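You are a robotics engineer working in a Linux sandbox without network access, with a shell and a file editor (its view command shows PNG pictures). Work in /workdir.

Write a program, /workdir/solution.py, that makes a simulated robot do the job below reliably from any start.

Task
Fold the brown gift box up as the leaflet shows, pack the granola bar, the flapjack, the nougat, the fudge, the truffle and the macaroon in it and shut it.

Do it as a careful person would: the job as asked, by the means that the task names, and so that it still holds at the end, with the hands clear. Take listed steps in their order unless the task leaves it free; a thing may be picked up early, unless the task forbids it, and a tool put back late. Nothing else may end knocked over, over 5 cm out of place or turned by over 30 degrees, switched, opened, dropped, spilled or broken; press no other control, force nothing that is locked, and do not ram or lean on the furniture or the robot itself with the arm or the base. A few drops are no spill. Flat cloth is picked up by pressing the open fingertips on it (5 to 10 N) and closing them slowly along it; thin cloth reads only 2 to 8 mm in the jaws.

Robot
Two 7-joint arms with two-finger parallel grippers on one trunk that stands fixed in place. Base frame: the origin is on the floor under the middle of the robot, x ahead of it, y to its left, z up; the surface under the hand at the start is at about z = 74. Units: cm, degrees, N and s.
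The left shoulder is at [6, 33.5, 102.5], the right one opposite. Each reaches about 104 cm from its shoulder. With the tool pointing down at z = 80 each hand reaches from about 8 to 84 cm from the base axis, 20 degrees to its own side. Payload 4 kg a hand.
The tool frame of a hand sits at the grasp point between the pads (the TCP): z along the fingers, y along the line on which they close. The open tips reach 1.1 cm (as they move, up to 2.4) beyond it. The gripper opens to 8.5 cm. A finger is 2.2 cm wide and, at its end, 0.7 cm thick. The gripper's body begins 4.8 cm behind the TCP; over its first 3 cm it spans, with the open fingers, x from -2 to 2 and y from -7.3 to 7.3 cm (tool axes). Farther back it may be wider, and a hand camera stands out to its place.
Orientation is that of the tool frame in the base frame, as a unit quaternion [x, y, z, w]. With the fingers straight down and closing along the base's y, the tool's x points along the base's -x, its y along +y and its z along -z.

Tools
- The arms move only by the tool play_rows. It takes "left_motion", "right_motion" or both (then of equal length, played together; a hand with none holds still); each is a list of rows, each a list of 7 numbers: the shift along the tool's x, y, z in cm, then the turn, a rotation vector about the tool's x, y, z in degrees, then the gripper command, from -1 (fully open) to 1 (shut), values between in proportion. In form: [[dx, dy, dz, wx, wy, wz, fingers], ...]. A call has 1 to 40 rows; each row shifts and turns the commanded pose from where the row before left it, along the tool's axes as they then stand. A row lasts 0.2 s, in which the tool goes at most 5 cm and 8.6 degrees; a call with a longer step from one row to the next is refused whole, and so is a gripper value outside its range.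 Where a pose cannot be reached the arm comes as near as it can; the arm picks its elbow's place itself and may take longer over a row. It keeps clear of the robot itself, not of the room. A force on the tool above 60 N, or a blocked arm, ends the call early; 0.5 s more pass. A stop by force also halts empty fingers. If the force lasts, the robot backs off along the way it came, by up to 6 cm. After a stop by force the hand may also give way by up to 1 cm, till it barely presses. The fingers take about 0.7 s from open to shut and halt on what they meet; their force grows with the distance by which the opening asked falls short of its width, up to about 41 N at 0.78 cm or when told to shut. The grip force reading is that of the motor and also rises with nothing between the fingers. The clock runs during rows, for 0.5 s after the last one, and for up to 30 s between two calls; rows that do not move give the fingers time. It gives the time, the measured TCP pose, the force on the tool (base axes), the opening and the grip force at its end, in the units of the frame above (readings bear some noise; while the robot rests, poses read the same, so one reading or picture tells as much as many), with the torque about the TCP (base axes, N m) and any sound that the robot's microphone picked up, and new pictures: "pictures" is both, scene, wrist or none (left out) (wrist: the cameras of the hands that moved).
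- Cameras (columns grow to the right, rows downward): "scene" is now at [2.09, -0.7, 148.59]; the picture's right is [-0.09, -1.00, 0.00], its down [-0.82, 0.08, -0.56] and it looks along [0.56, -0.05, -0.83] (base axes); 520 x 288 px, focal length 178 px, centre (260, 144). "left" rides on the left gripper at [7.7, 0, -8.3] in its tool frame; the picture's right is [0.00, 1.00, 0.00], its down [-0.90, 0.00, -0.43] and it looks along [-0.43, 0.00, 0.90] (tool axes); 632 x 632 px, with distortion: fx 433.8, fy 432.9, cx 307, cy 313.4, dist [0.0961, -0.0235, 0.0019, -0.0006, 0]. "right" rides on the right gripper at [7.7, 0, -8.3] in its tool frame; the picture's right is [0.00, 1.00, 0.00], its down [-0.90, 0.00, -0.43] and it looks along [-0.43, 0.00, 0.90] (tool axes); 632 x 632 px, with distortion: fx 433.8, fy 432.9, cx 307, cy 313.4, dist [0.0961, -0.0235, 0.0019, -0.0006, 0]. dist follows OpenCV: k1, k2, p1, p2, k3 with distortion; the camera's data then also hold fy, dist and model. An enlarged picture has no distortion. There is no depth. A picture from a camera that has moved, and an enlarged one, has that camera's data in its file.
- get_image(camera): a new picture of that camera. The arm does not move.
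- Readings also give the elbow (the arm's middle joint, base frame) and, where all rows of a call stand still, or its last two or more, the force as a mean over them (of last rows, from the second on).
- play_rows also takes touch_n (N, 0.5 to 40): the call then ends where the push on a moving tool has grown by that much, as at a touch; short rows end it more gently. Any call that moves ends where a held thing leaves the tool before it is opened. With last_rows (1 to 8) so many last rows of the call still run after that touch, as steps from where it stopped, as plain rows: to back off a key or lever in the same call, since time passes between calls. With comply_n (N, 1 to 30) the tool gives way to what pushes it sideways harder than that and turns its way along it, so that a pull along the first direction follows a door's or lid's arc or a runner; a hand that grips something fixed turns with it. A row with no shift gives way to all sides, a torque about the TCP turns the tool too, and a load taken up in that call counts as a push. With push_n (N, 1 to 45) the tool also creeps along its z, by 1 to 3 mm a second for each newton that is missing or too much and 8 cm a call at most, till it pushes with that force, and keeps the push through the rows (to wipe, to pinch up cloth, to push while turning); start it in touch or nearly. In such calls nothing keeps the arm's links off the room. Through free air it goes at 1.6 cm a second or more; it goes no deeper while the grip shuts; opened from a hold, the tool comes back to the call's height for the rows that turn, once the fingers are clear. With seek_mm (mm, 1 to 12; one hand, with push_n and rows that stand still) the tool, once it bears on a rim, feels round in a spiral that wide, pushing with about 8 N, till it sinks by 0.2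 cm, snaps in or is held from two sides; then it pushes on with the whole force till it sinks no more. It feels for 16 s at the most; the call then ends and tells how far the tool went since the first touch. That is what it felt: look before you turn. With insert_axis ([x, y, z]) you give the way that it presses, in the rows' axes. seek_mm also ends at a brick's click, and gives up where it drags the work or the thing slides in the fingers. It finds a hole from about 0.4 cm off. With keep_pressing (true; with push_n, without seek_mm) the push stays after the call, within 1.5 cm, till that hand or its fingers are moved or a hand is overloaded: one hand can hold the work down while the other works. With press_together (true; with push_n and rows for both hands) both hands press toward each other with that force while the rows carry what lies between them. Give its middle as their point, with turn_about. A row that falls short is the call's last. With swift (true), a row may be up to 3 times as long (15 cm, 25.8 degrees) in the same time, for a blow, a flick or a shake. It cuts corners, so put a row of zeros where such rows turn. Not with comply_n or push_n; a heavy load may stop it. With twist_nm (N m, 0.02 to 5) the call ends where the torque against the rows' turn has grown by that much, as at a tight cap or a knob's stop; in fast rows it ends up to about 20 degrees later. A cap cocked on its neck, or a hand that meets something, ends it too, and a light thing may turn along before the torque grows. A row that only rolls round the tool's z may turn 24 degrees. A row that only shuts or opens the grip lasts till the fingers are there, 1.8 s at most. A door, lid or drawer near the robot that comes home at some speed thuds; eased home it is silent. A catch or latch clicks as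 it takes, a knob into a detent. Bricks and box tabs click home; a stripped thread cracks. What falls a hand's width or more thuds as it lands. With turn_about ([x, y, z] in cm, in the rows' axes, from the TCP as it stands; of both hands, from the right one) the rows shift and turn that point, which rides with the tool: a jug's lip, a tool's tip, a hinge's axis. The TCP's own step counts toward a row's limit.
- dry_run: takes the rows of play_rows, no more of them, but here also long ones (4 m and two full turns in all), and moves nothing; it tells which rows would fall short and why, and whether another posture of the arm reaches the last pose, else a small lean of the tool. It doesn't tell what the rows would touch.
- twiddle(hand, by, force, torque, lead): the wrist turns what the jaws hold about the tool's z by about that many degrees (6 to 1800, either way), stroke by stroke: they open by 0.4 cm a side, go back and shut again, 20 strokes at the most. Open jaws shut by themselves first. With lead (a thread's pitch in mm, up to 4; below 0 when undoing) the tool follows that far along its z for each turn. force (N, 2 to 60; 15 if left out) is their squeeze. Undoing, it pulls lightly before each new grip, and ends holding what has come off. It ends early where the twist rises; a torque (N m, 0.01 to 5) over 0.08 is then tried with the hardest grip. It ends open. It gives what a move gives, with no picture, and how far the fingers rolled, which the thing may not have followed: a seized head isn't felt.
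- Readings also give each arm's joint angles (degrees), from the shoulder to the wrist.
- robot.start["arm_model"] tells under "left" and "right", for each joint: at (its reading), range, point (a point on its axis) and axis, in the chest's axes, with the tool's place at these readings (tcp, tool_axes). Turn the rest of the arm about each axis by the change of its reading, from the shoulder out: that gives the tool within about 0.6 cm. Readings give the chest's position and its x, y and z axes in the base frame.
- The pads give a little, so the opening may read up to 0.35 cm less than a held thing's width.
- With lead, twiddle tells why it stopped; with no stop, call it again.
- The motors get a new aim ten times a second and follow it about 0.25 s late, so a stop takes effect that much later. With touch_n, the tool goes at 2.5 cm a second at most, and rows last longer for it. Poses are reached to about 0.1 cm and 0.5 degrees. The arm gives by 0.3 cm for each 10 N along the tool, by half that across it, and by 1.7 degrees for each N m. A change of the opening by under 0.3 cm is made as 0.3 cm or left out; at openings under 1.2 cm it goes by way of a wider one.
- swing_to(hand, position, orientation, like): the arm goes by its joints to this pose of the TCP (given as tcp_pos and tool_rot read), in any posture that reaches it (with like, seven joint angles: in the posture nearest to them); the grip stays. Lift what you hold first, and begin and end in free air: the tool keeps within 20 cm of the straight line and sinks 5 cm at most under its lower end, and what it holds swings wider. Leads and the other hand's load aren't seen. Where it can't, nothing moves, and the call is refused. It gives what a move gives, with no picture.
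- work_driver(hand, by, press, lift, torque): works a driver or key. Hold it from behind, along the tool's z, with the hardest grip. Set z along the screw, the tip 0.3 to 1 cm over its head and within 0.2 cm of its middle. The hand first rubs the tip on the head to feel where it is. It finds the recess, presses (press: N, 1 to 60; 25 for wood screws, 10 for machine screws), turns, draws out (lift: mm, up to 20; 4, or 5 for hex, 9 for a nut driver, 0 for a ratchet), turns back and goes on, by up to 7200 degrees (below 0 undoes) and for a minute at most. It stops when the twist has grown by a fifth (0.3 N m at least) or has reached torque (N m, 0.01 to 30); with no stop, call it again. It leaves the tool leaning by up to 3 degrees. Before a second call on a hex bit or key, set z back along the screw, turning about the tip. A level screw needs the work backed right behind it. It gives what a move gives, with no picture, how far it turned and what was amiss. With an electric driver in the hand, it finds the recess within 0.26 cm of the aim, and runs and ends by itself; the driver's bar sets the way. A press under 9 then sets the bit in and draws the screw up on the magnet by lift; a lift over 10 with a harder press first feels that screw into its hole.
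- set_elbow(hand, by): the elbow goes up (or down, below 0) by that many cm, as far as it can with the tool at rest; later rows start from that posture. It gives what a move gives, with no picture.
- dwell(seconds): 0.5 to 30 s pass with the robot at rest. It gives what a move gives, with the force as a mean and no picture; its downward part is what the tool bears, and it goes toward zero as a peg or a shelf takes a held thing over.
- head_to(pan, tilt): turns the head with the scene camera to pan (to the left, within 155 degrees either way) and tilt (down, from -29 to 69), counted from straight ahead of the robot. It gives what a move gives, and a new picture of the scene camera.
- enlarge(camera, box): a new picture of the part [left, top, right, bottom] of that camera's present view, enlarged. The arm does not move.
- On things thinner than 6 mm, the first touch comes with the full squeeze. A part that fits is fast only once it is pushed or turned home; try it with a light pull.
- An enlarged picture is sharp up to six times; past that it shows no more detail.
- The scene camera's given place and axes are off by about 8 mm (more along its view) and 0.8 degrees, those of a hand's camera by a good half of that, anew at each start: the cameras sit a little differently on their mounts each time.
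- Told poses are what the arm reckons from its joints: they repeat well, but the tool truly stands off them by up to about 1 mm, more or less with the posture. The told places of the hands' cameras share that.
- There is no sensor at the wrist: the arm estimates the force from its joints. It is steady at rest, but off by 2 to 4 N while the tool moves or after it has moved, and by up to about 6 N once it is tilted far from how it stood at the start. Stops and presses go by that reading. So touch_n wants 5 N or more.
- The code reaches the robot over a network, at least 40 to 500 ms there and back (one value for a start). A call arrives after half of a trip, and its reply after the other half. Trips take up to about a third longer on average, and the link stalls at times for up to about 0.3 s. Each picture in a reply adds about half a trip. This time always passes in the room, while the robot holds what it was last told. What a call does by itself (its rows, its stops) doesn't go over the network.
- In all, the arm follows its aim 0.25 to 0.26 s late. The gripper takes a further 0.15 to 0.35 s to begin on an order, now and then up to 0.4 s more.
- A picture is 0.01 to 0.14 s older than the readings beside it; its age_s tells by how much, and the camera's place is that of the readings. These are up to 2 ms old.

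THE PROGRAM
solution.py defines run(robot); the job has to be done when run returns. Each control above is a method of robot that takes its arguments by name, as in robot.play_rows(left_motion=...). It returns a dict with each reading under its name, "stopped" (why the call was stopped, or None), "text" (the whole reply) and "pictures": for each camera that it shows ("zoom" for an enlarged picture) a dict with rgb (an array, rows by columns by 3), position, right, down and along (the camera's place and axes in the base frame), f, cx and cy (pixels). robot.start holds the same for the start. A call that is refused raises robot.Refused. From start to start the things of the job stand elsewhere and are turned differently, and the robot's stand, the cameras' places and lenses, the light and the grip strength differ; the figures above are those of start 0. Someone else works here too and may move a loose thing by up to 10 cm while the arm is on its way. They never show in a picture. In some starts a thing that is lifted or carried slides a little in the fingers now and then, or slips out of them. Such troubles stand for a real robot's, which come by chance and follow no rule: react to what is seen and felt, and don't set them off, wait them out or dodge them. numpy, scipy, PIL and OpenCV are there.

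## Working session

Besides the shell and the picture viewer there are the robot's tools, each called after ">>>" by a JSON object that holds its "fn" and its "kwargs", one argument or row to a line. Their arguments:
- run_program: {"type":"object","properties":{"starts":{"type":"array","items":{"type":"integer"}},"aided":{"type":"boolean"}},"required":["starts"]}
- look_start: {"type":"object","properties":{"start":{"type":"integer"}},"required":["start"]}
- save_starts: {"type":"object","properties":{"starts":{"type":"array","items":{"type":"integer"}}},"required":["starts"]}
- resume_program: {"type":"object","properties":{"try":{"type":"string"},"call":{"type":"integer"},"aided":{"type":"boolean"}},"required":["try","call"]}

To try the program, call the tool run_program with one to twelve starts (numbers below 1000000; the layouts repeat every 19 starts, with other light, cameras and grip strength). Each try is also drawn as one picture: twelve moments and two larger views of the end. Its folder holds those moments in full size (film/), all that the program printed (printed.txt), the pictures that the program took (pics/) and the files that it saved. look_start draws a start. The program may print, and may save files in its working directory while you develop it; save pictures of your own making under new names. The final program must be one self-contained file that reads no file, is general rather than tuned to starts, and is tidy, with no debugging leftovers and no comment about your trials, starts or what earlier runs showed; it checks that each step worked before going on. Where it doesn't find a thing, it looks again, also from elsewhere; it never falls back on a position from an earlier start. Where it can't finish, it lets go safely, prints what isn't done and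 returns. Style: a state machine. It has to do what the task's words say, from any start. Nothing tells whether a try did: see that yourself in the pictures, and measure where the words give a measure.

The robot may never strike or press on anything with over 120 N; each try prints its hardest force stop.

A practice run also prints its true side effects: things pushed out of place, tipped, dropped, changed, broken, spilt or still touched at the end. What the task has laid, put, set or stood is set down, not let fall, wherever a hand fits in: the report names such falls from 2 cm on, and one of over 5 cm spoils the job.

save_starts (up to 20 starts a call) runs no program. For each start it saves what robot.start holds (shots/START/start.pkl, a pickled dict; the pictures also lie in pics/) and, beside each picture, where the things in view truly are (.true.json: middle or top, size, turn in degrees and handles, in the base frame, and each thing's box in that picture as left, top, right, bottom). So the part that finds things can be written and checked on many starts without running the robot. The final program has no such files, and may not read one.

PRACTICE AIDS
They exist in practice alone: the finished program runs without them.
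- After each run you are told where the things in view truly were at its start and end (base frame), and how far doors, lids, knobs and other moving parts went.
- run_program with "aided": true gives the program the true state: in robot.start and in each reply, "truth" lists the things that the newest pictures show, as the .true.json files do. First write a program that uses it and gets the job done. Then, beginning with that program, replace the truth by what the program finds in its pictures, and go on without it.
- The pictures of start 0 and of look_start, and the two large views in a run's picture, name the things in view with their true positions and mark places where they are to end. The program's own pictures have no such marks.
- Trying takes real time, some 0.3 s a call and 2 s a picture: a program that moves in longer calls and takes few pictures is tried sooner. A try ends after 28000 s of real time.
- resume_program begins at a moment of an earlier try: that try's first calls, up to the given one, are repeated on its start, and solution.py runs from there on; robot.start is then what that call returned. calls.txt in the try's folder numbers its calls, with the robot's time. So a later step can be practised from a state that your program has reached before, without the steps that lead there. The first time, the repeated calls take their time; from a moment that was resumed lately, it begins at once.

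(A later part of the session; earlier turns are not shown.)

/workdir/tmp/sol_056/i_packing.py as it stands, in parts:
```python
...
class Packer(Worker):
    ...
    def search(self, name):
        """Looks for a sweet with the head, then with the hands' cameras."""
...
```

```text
truly, at the start (base frame, cm): brown gift box middle [37.5, -9.6, 74.1], turned -11.0 degrees; granola bar middle [65.8, 16.6, 74.8], turned 91.0 degrees; brown gift box inside top [37.5, -9.4, 74.3], turned -11.0 degrees; flapjack middle [64.1, 7.6, 74.9], turned -141.0 degrees; nougat middle [57.6, -5.0, 75.0], turned 98.0 degrees; fudge middle [66.5, -4.2, 75.0], turned -31.0 degrees; truffle middle [64.8, -19.7, 75.1], turned -29.0 degrees; macaroon middle [57.5, -15.5, 75.1], turned -169.0 degrees; brown gift box lid middle [41.3, 10.7, 74.1], turned to 0.0 degrees (shut 90.0, open 0.0); brown gift box right lid wing middle [51.2, 9.1, 74.1], turned to 0.0 degrees (shut 90.0, open 0.0); brown gift box right front ear middle [46.3, -22.2, 74.1], turned to -0.0 degrees (shut 90.0, open 0.0); brown gift box back wall middle [39.4, 0.8, 74.1], turned to -0.0 degrees (shut 90.0, open 0.0); brown gift box lid flap middle [43.0, 20.1, 74.1], turned to 0.0 degrees (shut 90.0, open 0.0); brown gift box right back ear middle [50.3, -1.3, 74.1], turned to 0.0 degrees (shut 90.0, open 0.0); brown gift box right side middle [48.3, -11.6, 74.1], turned to 0.0 degrees (shut 90.0, open 0.0); brown gift box left lid wing middle [31.5, 12.8, 74.1], turned to 0.0 degrees (shut 90.0, open 0.0)
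truly, at the end (base frame, cm): brown gift box middle [39.9, -6.6, 74.1], turned 0.0 degrees; granola bar middle [36.4, -6.9, 75.1], turned 90.0 degrees; brown gift box inside top [39.9, -6.5, 74.3], turned 0.0 degrees; flapjack middle [42.7, -2.5, 75.2], turned -179.0 degrees; nougat middle [43.7, -6.8, 75.3], turned 91.0 degrees; brown gift box wall top middle [40.0, -14.5, 79.0], turned to 81.9 degrees (shut 90.0, open 0.0); brown gift box right front ear middle [45.7, -14.4, 76.6], turned to 89.6 degrees (shut 90.0, open 0.0); brown gift box front wall middle [40.0, -14.8, 76.6], turned to 89.5 degrees (shut 90.0, open 0.0); brown gift box inner wall middle [40.0, -14.1, 76.7], turned to 97.2 degrees (shut 90.0, open 0.0); brown gift box lid flap middle [40.0, -13.7, 76.9], turned to 88.1 degrees (shut 90.0, open 0.0); brown gift box lid middle [39.9, -6.0, 78.9], turned to 91.8 degrees (shut 90.0, open 0.0); brown gift box right lid wing middle [48.0, -6.3, 77.1], turned to 93.4 degrees (shut 90.0, open 0.0); brown gift box right side middle [48.6, -6.6, 76.6], turned to 89.2 degrees (shut 90.0, open 0.0); brown gift box left lid wing middle [31.8, -6.4, 77.1], turned to 93.4 degrees (shut 90.0, open 0.0); brown gift box left side middle [31.3, -6.7, 76.6], turned to 89.2 degrees (shut 90.0, open 0.0); brown gift box right back ear middle [45.9, 1.3, 76.6], turned to 89.5 degrees (shut 90.0, open 0.0)
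truly, parts that move: brown gift box lid turns from 90 (shut) to 0 (open) degrees: 0 at the start, -0.9 to 91.8 on the way, 91.8 at the end; brown gift box right lid wing turns from 90 (shut) to 0 (open) degrees: 0 at the start, 0 to 158.6 on the way, 93.4 at the end; brown gift box right front ear turns from 90 (shut) to 0 (open) degrees: -0 at the start, -27.9 to 150.4 on the way, 89.6 at the end; brown gift box back wall turns from 90 (shut) to 0 (open) degrees: -0 at the start, -0 to 90.5 on the way, 88.5 at the end; brown gift box lid flap turns from 90 (shut) to 0 (open) degrees: 0 at the start, 0 to 116.1 on the way, 88.1 at the end; brown gift box right back ear turns from 90 (shut) to 0 (open) degrees: 0 at the start, -27.9 to 149 on the way, 89.5 at the end; brown gift box right side turns from 90 (shut) to 0 (open) degrees: 0 at the start, 0 to 146.7 on the way, 89.2 at the end; brown gift box left lid wing turns from 90 (shut) to 0 (open) degrees: 0 at the start, 0 to 158.5 on the way, 93.4 at the end
The box is folded, packed and shut.

start 107: the program ran to its end; ended at 783 s after 431 calls; force stops 0; side effects: none; picture: runs/057_start107/film.png
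truly, at the start (base frame, cm): brown gift box middle [43.2, -8.3, 74.1], turned 155.0 degrees; granola bar middle [52.0, 19.6, 74.8], turned 159.0 degrees; brown gift box inside top [43.1, -8.5, 74.3], turned 155.0 degrees; flapjack middle [58.9, 12.0, 74.9], turned 46.0 degrees; nougat middle [69.4, -4.4, 75.0], turned -54.0 degrees; fudge middle [66.1, 12.3, 75.0], turned -3.0 degrees; truffle middle [67.5, -23.9, 75.1], turned -93.0 degrees; macaroon middle [63.3, -8.6, 75.1], turned 178.0 degrees; brown gift box left back ear middle [48.7, -22.5, 74.1], turned to 0.0 degrees (shut 90.0, open 0.0); brown gift box left side middle [53.2, -13.0, 74.1], turned to -0.0 degrees (shut 90.0, open 0.0); brown gift box back wall middle [38.7, -17.9, 74.1], turned to -0.0 degrees (shut 90.0, open 0.0); brown gift box left lid wing middle [43.3, -31.5, 74.1], turned to 0.0 degrees (shut 90.0, open 0.0); brown gift box lid middle [34.4, -26.9, 74.1], turned to -0.0 degrees (shut 90.0, open 0.0); brown gift box left front ear middle [57.8, -3.3, 74.1], turned to -0.0 degrees (shut 90.0, open 0.0); brown gift box right front ear middle [37.8, 6.1, 74.1], turned to -0.0 degrees (shut 90.0, open 0.0); brown gift box inner wall middle [50.0, 6.2, 74.1], turned to 0.0 degrees (shut 90.0, open 0.0)
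truly, at the end (base frame, cm): brown gift box middle [44.3, 0.5, 74.1], turned 180.0 degrees; granola bar middle [40.9, 0.7, 75.1], turned 90.0 degrees; brown gift box inside top [44.3, 0.4, 74.3], turned 180.0 degrees; flapjack middle [47.2, -3.6, 75.2], turned 0.0 degrees; nougat middle [47.9, 0.7, 75.3], turned -90.0 degrees; fudge middle [41.2, -3.8, 75.3], turned -91.0 degrees; truffle middle [41.4, 4.3, 75.4], turned -3.0 degrees; macaroon middle [47.3, 4.3, 75.4], turned -152.0 degrees; brown gift box back wall middle [44.3, -7.6, 76.6], turned to 89.6 degrees (shut 90.0, open 0.0); brown gift box left back ear middle [50.3, -7.3, 76.6], turned to 89.6 degrees (shut 90.0, open 0.0); brown gift box right back ear middle [38.4, -7.3, 76.6], turned to 89.6 degrees (shut 90.0, open 0.0); brown gift box wall top middle [44.4, 8.4, 79.0], turned to 80.9 degrees (shut 90.0, open 0.0); brown gift box front wall middle [44.4, 8.7, 76.6], turned to 89.5 degrees (shut 90.0, open 0.0); brown gift box lid middle [44.3, 0.0, 78.8], turned to 91.5 degrees (shut 90.0, open 0.0); brown gift box inner wall middle [44.4, 8.0, 76.7], turned to 98.2 degrees (shut 90.0, open 0.0); brown gift box lid flap middle [44.4, 7.7, 76.7], turned to 88.6 degrees (shut 90.0, open 0.0)
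truly, parts that move: brown gift box left back ear turns from 90 (shut) to 0 (open) degrees: 0 at the start, -27.9 to 149.6 on the way, 89.6 at the end; brown gift box left side turns from 90 (shut) to 0 (open) degrees: -0 at the start, -0 to 146.6 on the way, 89.3 at the end; brown gift box back wall turns from 90 (shut) to 0 (open) degrees: -0 at the start, -0 to 90.5 on the way, 89.6 at the end; brown gift box left lid wing turns from 90 (shut) to 0 (open) degrees: 0 at the start, 0 to 156.6 on the way, 92.2 at the end; brown gift box lid turns from 90 (shut) to 0 (open) degrees: -0 at the start, -1.8 to 91.5 on the way, 91.5 at the end; brown gift box left front ear turns from 90 (shut) to 0 (open) degrees: -0 at the start, -27.9 to 150.1 on the way, 89.6 at the end; brown gift box right front ear turns from 90 (shut) to 0 (open) degrees: -0 at the start, -49.8 to 152.2 on the way, 89.6 at the end; brown gift box inner wall turns from 90 (shut) to 0 (open) degrees: 0 at the start, 0 to 121.8 on the way, 98.2 at the end
The box is folded, packed and shut.

start 108: the program ran to its end; ended at 870 s after 441 calls; force stops 0; side effects: none; picture: runs/057_start108/film.png
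truly, at the start (base frame, cm): brown gift box middle [37.1, -3.2, 74.1], turned 2.0 degrees; granola bar middle [54.3, 30.2, 74.8], turned -29.0 degrees; brown gift box inside top [37.1, -3.1, 74.3], turned 2.0 degrees; flapjack middle [68.0, 6.1, 74.9], turned 5.0 degrees; nougat middle [61.3, -13.4, 75.0], turned -16.0 degrees; fudge middle [53.0, -25.4, 75.0], turned -44.0 degrees; truffle middle [54.0, 19.5, 75.1], turned -157.0 degrees; macaroon middle [58.8, -20.8, 75.1], turned -86.0 degrees; brown gift box right lid wing middle [46.4, 18.1, 74.1], turned to 0.0 degrees (shut 90.0, open 0.0); brown gift box right back ear middle [47.8, 7.7, 74.1], turned to 0.0 degrees (shut 90.0, open 0.0); brown gift box lid middle [36.3, 17.4, 74.1], turned to 0.0 degrees (shut 90.0, open 0.0); brown gift box back wall middle [36.7, 7.3, 74.1], turned to -0.0 degrees (shut 90.0, open 0.0); brown gift box right side middle [48.2, -2.8, 74.1], turned to 0.0 degrees (shut 90.0, open 0.0); brown gift box lid flap middle [36.0, 27.0, 74.1], turned to 0.0 degrees (shut 90.0, open 0.0); brown gift box inner wall middle [37.7, -19.2, 74.1], turned to 0.0 degrees (shut 90.0, open 0.0); brown gift box right front ear middle [48.5, -13.6, 74.1], turned to -0.0 degrees (shut 90.0, open 0.0)
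truly, at the end (base frame, cm): brown gift box middle [38.3, -9.7, 74.1], turned 0.0 degrees; granola bar middle [34.8, -9.8, 75.1], turned -90.0 degrees; brown gift box inside top [38.3, -9.5, 74.3], turned 0.0 degrees; flapjack middle [41.1, -5.7, 75.2], turned 0.0 degrees; nougat middle [41.7, -9.9, 75.3], turned -90.0 degrees; fudge middle [35.1, -5.2, 75.3], turned 0.0 degrees; truffle middle [35.3, -13.8, 75.4], turned 143.0 degrees; brown gift box wall top middle [38.3, -17.6, 79.0], turned to 80.5 degrees (shut 90.0, open 0.0); brown gift box right front ear middle [44.1, -17.5, 76.6], turned to 89.6 degrees (shut 90.0, open 0.0); brown gift box front wall middle [38.3, -17.9, 76.6], turned to 89.5 degrees (shut 90.0, open 0.0); brown gift box inner wall middle [38.3, -17.2, 76.7], turned to 98.6 degrees (shut 90.0, open 0.0); brown gift box lid flap middle [38.3, -16.8, 76.8], turned to 88.2 degrees (shut 90.0, open 0.0); brown gift box lid middle [38.3, -9.1, 78.9], turned to 91.8 degrees (shut 90.0, open 0.0); brown gift box right lid wing middle [46.4, -9.4, 77.0], turned to 92.7 degrees (shut 90.0, open 0.0); brown gift box right side middle [47.0, -9.7, 76.6], turned to 89.2 degrees (shut 90.0, open 0.0); brown gift box left lid wing middle [30.3, -9.4, 77.0], turned to 94.3 degrees (shut 90.0, open 0.0)
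truly, parts that move: brown gift box right lid wing turns from 90 (shut) to 0 (open) degrees: 0 at the start, 0 to 157.2 on the way, 92.7 at the end; brown gift box right back ear turns from 90 (shut) to 0 (open) degrees: 0 at the start, -27.9 to 149.6 on the way, 89.5 at the end; brown gift box lid turns from 90 (shut) to 0 (open) degrees: 0 at the start, -0.8 to 91.8 on the way, 91.8 at the end; brown gift box back wall turns from 90 (shut) to 0 (open) degrees: -0 at the start, -0 to 90.5 on the way, 88.9 at the end; brown gift box right side turns from 90 (shut) to 0 (open) degrees: 0 at the start, 0 to 146.7 on the way, 89.2 at the end; brown gift box lid flap turns from 90 (shut) to 0 (open) degrees: 0 at the start, 0 to 117.3 on the way, 88.2 at the end; brown gift box inner wall turns from 90 (shut) to 0 (open) degrees: 0 at the start, 0 to 123.4 on the way, 98.6 at the end; brown gift box right front ear turns from 90 (shut) to 0 (open) degrees: -0 at the start, -27.9 to 148.7 on the way, 89.6 at the end
granola bar: it has been moved
The box is folded, packed and shut.

start 109: the program ran to its end; ended at 799 s after 424 calls; force stops 0; side effects: none; picture: runs/057_start109/film.png
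truly, at the start (base frame, cm): brown gift box middle [46.7, -3.3, 74.1], turned -174.0 degrees; granola bar middle [60.5, 17.6, 74.8], turned -135.0 degrees; brown gift box inside top [46.7, -3.5, 74.3], turned -174.0 degrees; flapjack middle [69.1, 14.7, 74.9], turned -3.0 degrees; nougat middle [66.0, -16.9, 75.0], turned 130.0 degrees; fudge middle [68.4, 6.7, 75.0], turned 86.0 degrees; truffle middle [68.7, -2.4, 75.1], turned 14.0 degrees; macaroon middle [74.2, -31.6, 75.1], turned 136.0 degrees; brown gift box inner wall middle [45.2, 12.6, 74.1], turned to 0.0 degrees (shut 90.0, open 0.0); brown gift box wall top middle [45.4, 9.9, 74.1], turned to -0.0 degrees (shut 90.0, open 0.0); brown gift box left front ear middle [56.7, 8.4, 74.1], turned to -0.0 degrees (shut 90.0, open 0.0); brown gift box front wall middle [45.7, 7.2, 74.1], turned to -0.0 degrees (shut 90.0, open 0.0); brown gift box back wall middle [47.7, -13.8, 74.1], turned to -0.0 degrees (shut 90.0, open 0.0); brown gift box right back ear middle [36.7, -14.8, 74.1], turned to 0.0 degrees (shut 90.0, open 0.0); brown gift box lid middle [48.7, -23.8, 74.1], turned to 0.0 degrees (shut 90.0, open 0.0); brown gift box right front ear middle [34.7, 6.3, 74.1], turned to -0.0 degrees (shut 90.0, open 0.0)
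truly, at the end (base frame, cm): brown gift box middle [44.3, -1.6, 74.1], turned -179.0 degrees; granola bar middle [40.9, -1.4, 75.1], turned -89.0 degrees; brown gift box inside top [44.3, -1.8, 74.3], turned -179.0 degrees; flapjack middle [47.1, -5.8, 75.2], turned 0.0 degrees; nougat middle [47.9, -1.6, 75.3], turned 91.0 degrees; fudge middle [41.3, -6.0, 75.3], turned 1.0 degrees; truffle middle [41.3, 2.3, 75.4], turned 76.0 degrees; macaroon middle [47.1, 2.3, 75.4], turned -165.0 degrees; brown gift box back wall middle [44.4, -9.9, 76.6], turned to 88.4 degrees (shut 90.0, open 0.0); brown gift box left back ear middle [50.4, -9.4, 76.6], turned to 89.5 degrees (shut 90.0, open 0.0); brown gift box right back ear middle [38.5, -9.5, 76.6], turned to 89.8 degrees (shut 90.0, open 0.0); brown gift box lid middle [44.3, -2.3, 78.8], turned to 92.9 degrees (shut 90.0, open 0.0); brown gift box right lid wing middle [36.2, -2.1, 76.9], turned to 93.6 degrees (shut 90.0, open 0.0); brown gift box wall top middle [44.2, 6.2, 79.0], turned to 80.9 degrees (shut 90.0, open 0.0); brown gift box left side middle [53.0, -1.5, 76.6], turned to 89.4 degrees (shut 90.0, open 0.0); brown gift box right side middle [35.6, -1.7, 76.6], turned to 89.4 degrees (shut 90.0, open 0.0)
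truly, parts that move: brown gift box inner wall turns from 90 (shut) to 0 (open) degrees: 0 at the start, 0 to 121.9 on the way, 98.2 at the end; brown gift box wall top turns from 90 (shut) to 0 (open) degrees: -0 at the start, -0 to 81 on the way, 80.9 at the end; brown gift box left front ear turns from 90 (shut) to 0 (open) degrees: -0 at the start, -27.9 to 149.3 on the way, 89.6 at the end; brown gift box front wall turns from 90 (shut) to 0 (open) degrees: -0 at the start, -0 to 91.2 on the way, 89.5 at the end; brown gift box back wall turns from 90 (shut) to 0 (open) degrees: -0 at the start, -0 to 90.5 on the way, 88.4 at the end; brown gift box right back ear turns from 90 (shut) to 0 (open) degrees: 0 at the start, -57.1 to 154 on the way, 89.8 at the end; brown gift box lid turns from 90 (shut) to 0 (open) degrees: 0 at the start, -0.9 to 92.9 on the way, 92.9 at the end; brown gift box right front ear turns from 90 (shut) to 0 (open) degrees: -0 at the start, -57.1 to 154.5 on the way, 89.6 at the end
The box is folded, packed and shut.

start 110: the program ran to its end; ended at 787 s after 421 calls; force stops 0; side effects: none; picture: runs/057_start110/film.png
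truly, at the start (base frame, cm): brown gift box middle [39.6, -0.2, 74.1], turned -20.0 degrees; granola bar middle [64.2, 27.5, 74.8], turned -101.0 degrees; brown gift box inside top [39.7, 0.0, 74.3], turned -20.0 degrees; flapjack middle [64.6, 7.7, 74.9], turned -40.0 degrees; nougat middle [66.8, -4.9, 75.0], turned -16.0 degrees; fudge middle [59.7, -15.2, 75.0], turned 88.0 degrees; truffle middle [53.7, -30.6, 75.1], turned 109.0 degrees; macaroon middle [61.3, -1.1, 75.1], turned 16.0 degrees; brown gift box right front ear middle [46.4, -14.0, 74.1], turned to -0.0 degrees (shut 90.0, open 0.0); brown gift box lid middle [46.6, 19.3, 74.1], turned to 0.0 degrees (shut 90.0, open 0.0); brown gift box lid flap middle [49.8, 28.3, 74.1], turned to 0.0 degrees (shut 90.0, open 0.0); brown gift box inner wall middle [34.2, -15.2, 74.1], turned to 0.0 degrees (shut 90.0, open 0.0); brown gift box wall top middle [35.1, -12.7, 74.1], turned to -0.0 degrees (shut 90.0, open 0.0); brown gift box right lid wing middle [56.1, 16.1, 74.1], turned to 0.0 degrees (shut 90.0, open 0.0); brown gift box front wall middle [36.0, -10.1, 74.1], turned to -0.0 degrees (shut 90.0, open 0.0); brown gift box left lid wing middle [37.2, 22.9, 74.1], turned to 0.0 degrees (shut 90.0, open 0.0)
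truly, at the end (base frame, cm): brown gift box middle [39.2, -6.9, 74.1], turned -1.0 degrees; granola bar middle [35.9, -7.0, 75.1], turned -90.0 degrees; brown gift box inside top [39.2, -6.8, 74.3], turned -1.0 degrees; brown gift box wall top middle [39.1, -14.8, 79.0], turned to 84.6 degrees (shut 90.0, open 0.0); brown gift box right front ear middle [44.8, -14.8, 76.6], turned to 89.6 degrees (shut 90.0, open 0.0); brown gift box front wall middle [39.1, -15.1, 76.6], turned to 89.4 degrees (shut 90.0, open 0.0); brown gift box inner wall middle [39.1, -14.4, 76.7], turned to 94.5 degrees (shut 90.0, open 0.0); brown gift box lid flap middle [39.1, -14.0, 76.7], turned to 86.1 degrees (shut 90.0, open 0.0); brown gift box lid middle [39.2, -6.2, 78.8], turned to 93.6 degrees (shut 90.0, open 0.0); brown gift box right lid wing middle [47.3, -6.6, 77.0], turned to 93.1 degrees (shut 90.0, open 0.0); brown gift box right side middle [47.9, -7.0, 76.6], turned to 89.4 degrees (shut 90.0, open 0.0); brown gift box left lid wing middle [31.1, -6.4, 77.0], turned to 93.9 degrees (shut 90.0, open 0.0); brown gift box left side middle [30.5, -6.8, 76.6], turned to 89.4 degrees (shut 90.0, open 0.0); brown gift box right back ear middle [45.2, 0.8, 76.6], turned to 89.5 degrees (shut 90.0, open 0.0); brown gift box back wall middle [39.3, 1.3, 76.6], turned to 87.5 degrees (shut 90.0, open 0.0); brown gift box left back ear middle [33.3, 1.0, 76.6], turned to 89.5 degrees (shut 90.0, open 0.0)
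truly, parts that move: brown gift box right front ear turns from 90 (shut) to 0 (open) degrees: -0 at the start, -30.8 to 150.4 on the way, 89.6 at the end; brown gift box lid turns from 90 (shut) to 0 (open) degrees: 0 at the start, -0.8 to 93.6 on the way, 93.6 at the end; brown gift box lid flap turns from 90 (shut) to 0 (open) degrees: 0 at the start, 0 to 117.7 on the way, 86.1 at the end; brown gift box inner wall turns from 90 (shut) to 0 (open) degrees: 0 at the start, 0 to 122.5 on the way, 94.5 at the end; brown gift box wall top turns from 90 (shut) to 0 (open) degrees: -0 at the start, -0 to 84.9 on the way, 84.6 at the end; brown gift box right lid wing turns from 90 (shut) to 0 (open) degrees: 0 at the start, 0 to 158.6 on the way, 93.1 at the end; brown gift box front wall turns from 90 (shut) to 0 (open) degrees: -0 at the start, -0 to 91.2 on the way, 89.4 at the end; brown gift box left lid wing turns from 90 (shut) to 0 (open) degrees: 0 at the start, 0 to 159.9 on the way, 93.9 at the end
The box is folded, packed and shut.

start 111: the program ran to its end; ended at 1020 s after 470 calls; force stops 0; side effects: none; picture: runs/057_start111/film.png
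truly, at the start (base frame, cm): brown gift box middle [43.3, 7.1, 74.1], turned 10.0 degrees; granola bar middle [63.4, 14.6, 74.8], turned -93.0 degrees; brown gift box inside top [43.3, 7.2, 74.3], turned 10.0 degrees; flapjack middle [49.2, -15.6, 74.9], turned 84.0 degrees; nougat middle [67.1, 26.0, 75.0], turned 164.0 degrees; fudge middle [62.3, -14.4, 75.0], turned -39.0 degrees; truffle middle [58.1, -31.5, 75.1], turned -55.0 degrees; macaroon middle [41.7, -21.3, 75.1], turned 52.0 degrees; brown gift box right back ear middle [52.3, 19.4, 74.1], turned to 0.0 degrees (shut 90.0, open 0.0); brown gift box right lid wing middle [49.5, 29.4, 74.1], turned to 0.0 degrees (shut 90.0, open 0.0); brown gift box back wall middle [41.4, 17.5, 74.1], turned to -0.0 degrees (shut 90.0, open 0.0); brown gift box lid middle [39.6, 27.4, 74.1], turned to 0.0 degrees (shut 90.0, open 0.0); brown gift box right side middle [54.2, 9.0, 74.1], turned to 0.0 degrees (shut 90.0, open 0.0); brown gift box lid flap middle [38.0, 36.8, 74.1], turned to 0.0 degrees (shut 90.0, open 0.0); brown gift box left back ear middle [30.6, 15.5, 74.1], turned to 0.0 degrees (shut 90.0, open 0.0); brown gift box left lid wing middle [29.7, 25.9, 74.1], turned to 0.0 degrees (shut 90.0, open 0.0)
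truly, at the end (base frame, cm): brown gift box middle [39.2, -5.2, 74.1], turned -1.0 degrees; granola bar middle [35.8, -5.1, 75.1], turned -91.0 degrees; brown gift box inside top [39.2, -5.0, 74.3], turned -1.0 degrees; flapjack middle [42.1, -1.0, 75.2], turned 179.0 degrees; nougat middle [42.6, -5.4, 75.3], turned 89.0 degrees; fudge middle [36.1, -0.8, 75.3], turned -1.0 degrees; truffle middle [35.9, -9.3, 75.4], turned 34.0 degrees; macaroon middle [41.8, -9.4, 75.4], turned 81.0 degrees; brown gift box wall top middle [39.0, -13.0, 79.0], turned to 80.6 degrees (shut 90.0, open 0.0); brown gift box right front ear middle [44.8, -13.1, 76.6], turned to 89.6 degrees (shut 90.0, open 0.0); brown gift box front wall middle [39.0, -13.4, 76.6], turned to 89.5 degrees (shut 90.0, open 0.0); brown gift box inner wall middle [39.0, -12.6, 76.7], turned to 98.5 degrees (shut 90.0, open 0.0); brown gift box lid flap middle [39.0, -12.2, 76.8], turned to 87.1 degrees (shut 90.0, open 0.0); brown gift box lid middle [39.2, -4.5, 78.8], turned to 92.7 degrees (shut 90.0, open 0.0); brown gift box right lid wing middle [47.3, -5.0, 77.0], turned to 92.5 degrees (shut 90.0, open 0.0); brown gift box right side middle [47.8, -5.3, 76.6], turned to 89.3 degrees (shut 90.0, open 0.0)
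truly, parts that move: brown gift box right back ear turns from 90 (shut) to 0 (open) degrees: 0 at the start, -25.8 to 149.1 on the way, 89.4 at the end; brown gift box right lid wing turns from 90 (shut) to 0 (open) degrees: 0 at the start, 0 to 156.9 on the way, 92.5 at the end; brown gift box back wall turns from 90 (shut) to 0 (open) degrees: -0 at the start, -0 to 90.5 on the way, 88.1 at the end; brown gift box lid turns from 90 (shut) to 0 (open) degrees: 0 at the start, -1.7 to 92.7 on the way, 92.7 at the end; brown gift box right side turns from 90 (shut) to 0 (open) degrees: 0 at the start, 0 to 145.4 on the way, 89.3 at the end; brown gift box lid flap turns from 90 (shut) to 0 (open) degrees: 0 at the start, 0 to 114.6 on the way, 87.1 at the end; brown gift box left back ear turns from 90 (shut) to 0 (open) degrees: 0 at the start, -51.2 to 153 on the way, 89.4 at the end; brown gift box left lid wing turns from 90 (shut) to 0 (open) degrees: 0 at the start, 0 to 156.8 on the way, 92.6 at the end
The box is folded, packed and shut.
```

```bash
cd /workdir && dev/pa
```

```text
== 057_start100 The box is folded, packed and shut.
== 057_start101 fudge: it has been moved | The box is folded, packed and shut.
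== 057_start102 The box is folded, packed and shut.
== 057_start103 nougat: it has been moved | The box is folded, packed and shut.
== 057_start104 The box is folded, packed and shut.
== 057_start105 The box is folded, packed and shut.
== 057_start106 The box is folded, packed and shut.
== 057_start107 The box is folded, packed and shut.
== 057_start108 granola bar: it has been moved | The box is folded, packed and shut.
== 057_start109 The box is folded, packed and shut.
== 057_start110 The box is folded, packed and shut.
== 057_start111 The box is folded, packed and shut.
```

View /workdir/runs/057_start110/film.png

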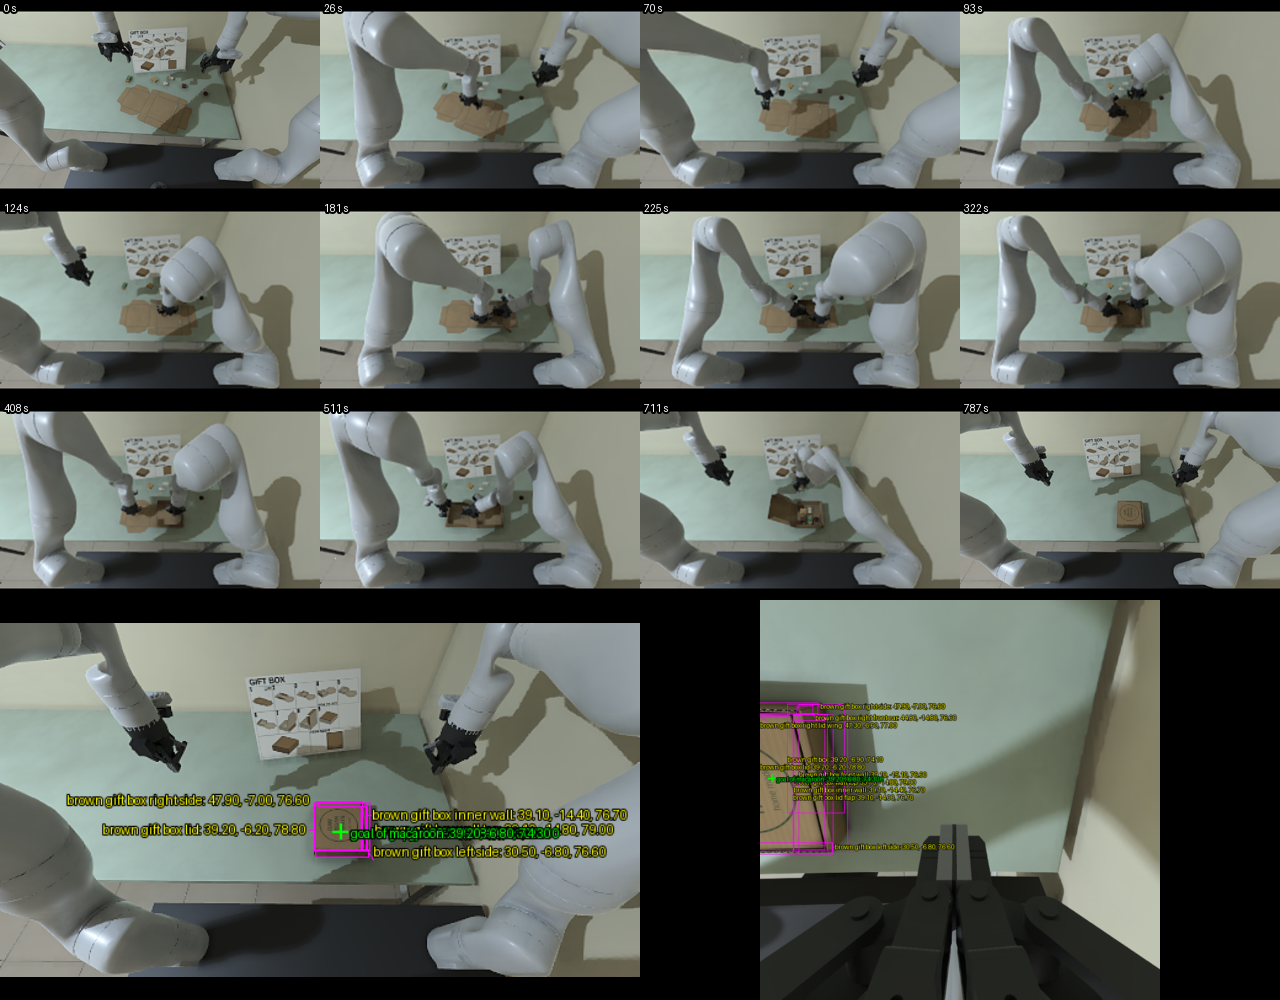

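```bash
cd /workdir && ls runs/057_start110 runs/057_start110/film; ls runs/057_start110/pics | tail -60; ls runs/057_start110/pics | wc -l; sed -n '/^# -* the job/,$p' solution.py | head -5; cat sol/k_job.py
```

```text
runs/057_start110:
calls.txt
film
film.png
pics
printed.txt
solution.py

runs/057_start110/film:
00_0s.png
01_26s.png
02_70s.png
03_93s.png
04_124s.png
05_181s.png
06_225s.png
07_322s.png
08_408s.png
09_511s.png
10_711s.png
11_787s.png
387_right.json
387_right.png
391_zoom.json
391_zoom.png
396_right.json
396_right.png
399_zoom.json
399_zoom.png
400_zoom.json
400_zoom.png
401_zoom.json
401_zoom.png
403_zoom.json
403_zoom.png
404_zoom.json
404_zoom.png
407_right.json
407_right.png
411_zoom.json
411_zoom.png
416_right.json
416_right.png
418_zoom.json
418_zoom.png
419_zoom.json
419_zoom.png
420_zoom.json
420_zoom.png
421_zoom.json
421_zoom.png
424_right.json
424_right.png
429_zoom.json
429_zoom.png
434_right.json
434_right.png
436_zoom.json
436_zoom.png
437_zoom.json
437_zoom.png
439_right.json
439_right.png
442_zoom.json
442_zoom.png
443_zoom.json
443_zoom.png
444_zoom.json
444_zoom.png
446_zoom.json
446_zoom.png
449_zoom.json
449_zoom.png
466_zoom.json
466_zoom.png
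467_zoom.json
467_zoom.png
468_zoom.json
468_zoom.png
469_zoom.json
469_zoom.png
302
# ---------------------------------------------------------------------------------- the job

State = namedtuple("State", "name done work hinges room", defaults=((), ()))

# Where fingers come down beside the card, in the box frame: x from, x to, y from, y to.
# ---------------------------------------------------------------------------------- the job

State = namedtuple("State", "name done work hinges room", defaults=((), ()))

# Where fingers come down beside the card, in the box frame: x from, x to, y from, y to.
BESIDE_SIDE = {"far": (13.5, 17.6, -8, 0), "near": (-17.6, -13.5, -8, 0)}
BESIDE_WING = {"far": (12.2, 16.3, 17.8, 25.8), "near": (-16.3, -12.2, 17.8, 25.8)}
BEFORE_FRONT, BEHIND_LID = (-4.5, 4.5, -26, -8), (-4.5, 4.5, 28, 38)


class Job:
    TRIES = 8

    def __init__(self, robot):
        self.robot = robot
        self.arms = Arms(robot)
        self.scene = Scene(robot, self.arms)
        self.folder = self.packer = None
        self.tries, self.finished, self.refolds = Counter(), Counter(), Counter()
        self.unlucky = []
        self.undone = ["folding", "packing", "shutting"]

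    def begin(self):
        for hand in HANDS:
            start = self.arms.aim[hand]
            inside = np.clip(start.pos[1], -25, 45)
            with suppress(Setback):
                self.arms.move(hand, [shifted(start, Y * (inside - start.pos[1]))._replace(gap=0.0)])
            self.arms.swing_home(hand)
        self.scene.find_box()
        self.equip()
        self.scene.survey()

    def equip(self):
        self.folder, self.packer = Folder(self.arms, self.scene), Packer(self.arms, self.scene)

    def states(self):
        """The states in the leaflet's order."""
        folder, scene = self.folder, self.scene

        def stands(least, *names):
            return lambda: all(scene.angles[name] >= least for name in names)

        def crease(name, enough, least, fold, room):
            """A panel that springs back too far is folded again and farther, up to two times."""
            def done():
                return scene.angles[name] >= (enough if self.refolds[name] < 2 else least)

            def work():
                self.refolds[name] += scene.angles[name] > least - 15
                fold(min(self.refolds[name], 2))
            return State(name, done, work, [name], [room])

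        def ears(row):
            names = {end: f"{end} {row} ear" for end in ("near", "far")}
            return State(row + " ears", stands(70, *names.values()),
                         lambda: folder.fold_ears(row, [end for end in names if scene.angles[names[end]] < 70]),
                         list(names.values()))

        return [
            State("cameras", lambda: self.finished["cameras"], self.calibrate),
            *[crease(end + " side", 83, 79, lambda again, end=end: folder.fold_side(end, 3 * again), BESIDE_SIDE[end])
              for end in ENDS],
            ears("back"),
            ears("front"),
            State("front crease", stands(12, "front wall"), folder.lift_front, ["front wall"], [BEFORE_FRONT]),
            State("front wall", stands(80, "front wall"), folder.roll_front, ["front wall", "inner wall", "front wall"],
                  [BEFORE_FRONT]),
            State("tabs", lambda: self.arms.clicks >= 2, folder.latch_front),
            State("back crease", stands(4, "back wall"), lambda: folder.lift_back_wall("far"), ["back wall"],
                  [BESIDE_WING["far"]]),
            State("back wall", stands(22, "back wall"), lambda: folder.raise_back_wall(0.5), ["back wall"], [BEHIND_LID]),
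            State("lid laid back", lambda: scene.angles["back wall"] < 20, folder.lay_lid_back, ["back wall"]),
            *[crease(end + " wing", 88, 84, lambda again, end=end: folder.fold_wing(end, 3 * again), BESIDE_WING[end])
              for end in ENDS],
            crease("flap", 61, 55, lambda again: folder.fold_flap(7 * again), BEHIND_LID),
            State("lid up", stands(28, "back wall"), lambda: folder.raise_back_wall(5), ["back wall"], [BEHIND_LID]),
            *[State(name, lambda name=name: name in scene.packed, lambda name=name: self.packer.pack(name))
              for name in SWEETS],
            State("contents", lambda: self.finished["contents"], self.packer.count_contents),
            State("lid shut", lambda: scene.angles["back wall"] + scene.angles["lid"] > 173, folder.shut,
                  ["back wall", "lid"], [BEFORE_FRONT]),
        ]

    def calibrate(self):
        """Learns how the three cameras sit, from views of the flat blank with the hands turned all ways."""
        scene, folder = self.scene, self.folder
        views = [scene.zoom(scene.box.world(scene.box_points()), 2)]
        for hand, y in ((folder.front, -9), (folder.back, 23)):
            for camera in (Y, X, -Y):
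                folder.go(hand, folder.pose((3 * camera[0], y, 13), FULL_GAP, camera))
                self.arms.wait(0.5)
                views.append(scene.hand_view(hand))
            folder.withdraw()
        box, worst = calibrate(views, scene.box, scene.angles)
        if worst > 0.25:
            for camera in scene.cameras.values():
                camera.mount = np.zeros(6)
            raise Setback("the cameras' views of the blank do not agree")
        scene.box = box

    def awkwardness(self, box, rooms, later=()):
        """What speaks against a place of the box for work that needs room now, and other room later."""
        scene = self.scene
        x, y, yaw = box.place
        cost = 0.02 * abs(y + 6 * box.side) + 0.03 * (x - scene.near_edge) + 0.05 * abs(yaw) + max(0, abs(yaw) - 8)
        cost += max(0, scene.right_edge + (33 if box.side > 0 else 50) - y)
        for hand, spot in ((self.folder.front, (16, -4, 3)), (self.folder.front, (4, 3, 12)), (self.folder.back, (10, 3, 9))):
            cost += out_of_reach(hand, box.pose(spot), 2)
        cost += sum(max(0, 3 - np.linalg.norm(box.origin - place.origin)) for place in self.unlucky)
        things = box.local(np.vstack([scene.leaflet[::14], *scene.clutter]))[::3, :2]
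        points = scene.box_points()
        outline = np.column_stack([points.min(axis=0), points.max(axis=0)])[:2].ravel()
        for weight, areas in ((0.5, [outline]), (4, rooms), (0.7, later)):
            for x0, x1, y0, y1 in areas:
                inside = np.minimum(things - (x0, y0), (x1, y1) - things).min(axis=1)
                overhang = scene.near_edge - 1.4 - box.world([(x0, y0, 0), (x0, y1, 0)])[:, 0].min()
                cramp = max(out_of_reach(HANDS[int(pose.pos[1] < 0)], pose, 1.5)
                            for pose in (box.pose(((x0 + x1) / 2, y, 0)) for y in (y0, y0 + 4)))
                cost += weight * (max([0, *(inside + 0.5)]) + max(0, overhang) + cramp)
        return cost

    def better_place(self, rooms, later):
        """A place to which the box should be slid before the work goes on, or None."""
        box = self.scene.box
        now = self.awkwardness(box, rooms)
        if now < 1.5:
            return None
        places = [Frame(self.scene.near_edge + x, y, 0, box.side) for x in sweep(14, 25, 0.5) for y in sweep(-20, 24, 2)]
        best = min(places, key=lambda place: 0.03 * np.linalg.norm(place.origin - box.origin)
                   + sum(self.awkwardness(place.moved((by, 0, 0)), rooms, later) for by in (-0.5, 0.5)))
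        return best if now > self.awkwardness(best, rooms) + 0.8 else None

    def attempt(self, state):
        """Runs a state's work once, then withdraws and looks at what came of it."""
        self.tries[state.name] += 1
        try:
            state.work()
            self.finished[state.name] += 1
        except Setback as setback:
            print(f"{state.name}: {setback}")
        self.folder.withdraw()
        # A tray that was tipped by holding its lid down drops back.
        if self.scene.angles["base"]:
            self.scene.angles.update({"base": 0.0, "back wall": 5.0})
        self.scene.survey(state.hinges)
        # Work that keeps failing at one place of the box is tried at another.
        if state.room and self.tries[state.name] % 4 == 0:
            self.unlucky.append(self.scene.box)

    def step_through(self, states):
        """Runs the first state that is not done, till all are or one has used up its tries."""
        passed = set()
        while True:
            pending = [state for state in states if state.name not in passed or state.name in self.scene.unpacked()]
            self.undone = [state.name for state in pending]
            if not pending:
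                return
            state = pending[0]
            if state.done():
                passed.add(state.name)
                self.unlucky.clear()
                continue
            if self.tries[state.name] >= self.TRIES:
                raise Setback(f"{state.name} does not succeed")
            later = {room for other in pending for room in other.room}
            making_room = "room for " + state.name
            place = not self.scene.packed and self.tries[making_room] < self.TRIES and self.better_place(state.room, later)
            self.attempt(State(making_room, None, lambda: self.folder.slide(place)) if place else state)

    def run(self):
        try:
            self.begin()
            self.step_through(self.states())
            print("The box is folded, packed and shut.")
        except Setback as setback:
            print(f"Stopping, since {setback}. Not done: {', '.join(self.undone)}.")


def run(robot):
    Job(robot).run()
```

```bash
cd /workdir && cat > dev/ends.py <<'E'
import sys,glob,re,cv2,numpy as np
run=sys.argv[1]
tiles=[]
for d in sorted(glob.glob(f'runs/{run}_start*')):
    z=sorted((int(re.search(r'(\d+)_zoom',f)[1]),f) for f in glob.glob(d+'/pics/*_zoom.png'))
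    # the shut is the last long gap between zooms
    k=max(i for i in range(1,len(z)) if z[i][0]-z[i-1][0]>10)
    pair=[]
    for n,f in (z[k-1],z[k]):
        im=cv2.imread(f); s=min(300/im.shape[1],230/im.shape[0])
        im=cv2.resize(im,None,fx=s,fy=s,interpolation=cv2.INTER_AREA)
        im=np.clip(255*(im/255.)**0.7,0,255).astype(np.uint8)
        t=np.zeros((230,300,3),np.uint8); t[:im.shape[0],:im.shape[1]]=im[:230,:300]
        cv2.putText(t,d.split('start')[1]+f' #{n}',(3,14),0,0.5,(0,255,255),1); pair.append(t)
    tiles.append(np.hstack(pair))
while len(tiles)%3: tiles.append(np.zeros_like(tiles[0]))
cv2.imwrite(f'tmp/ends_{run}.png',np.vstack([np.hstack(tiles[i:i+3]) for i in range(0,len(tiles),3)]))
E
python dev/ends.py 057
```

```text
(no output)
```

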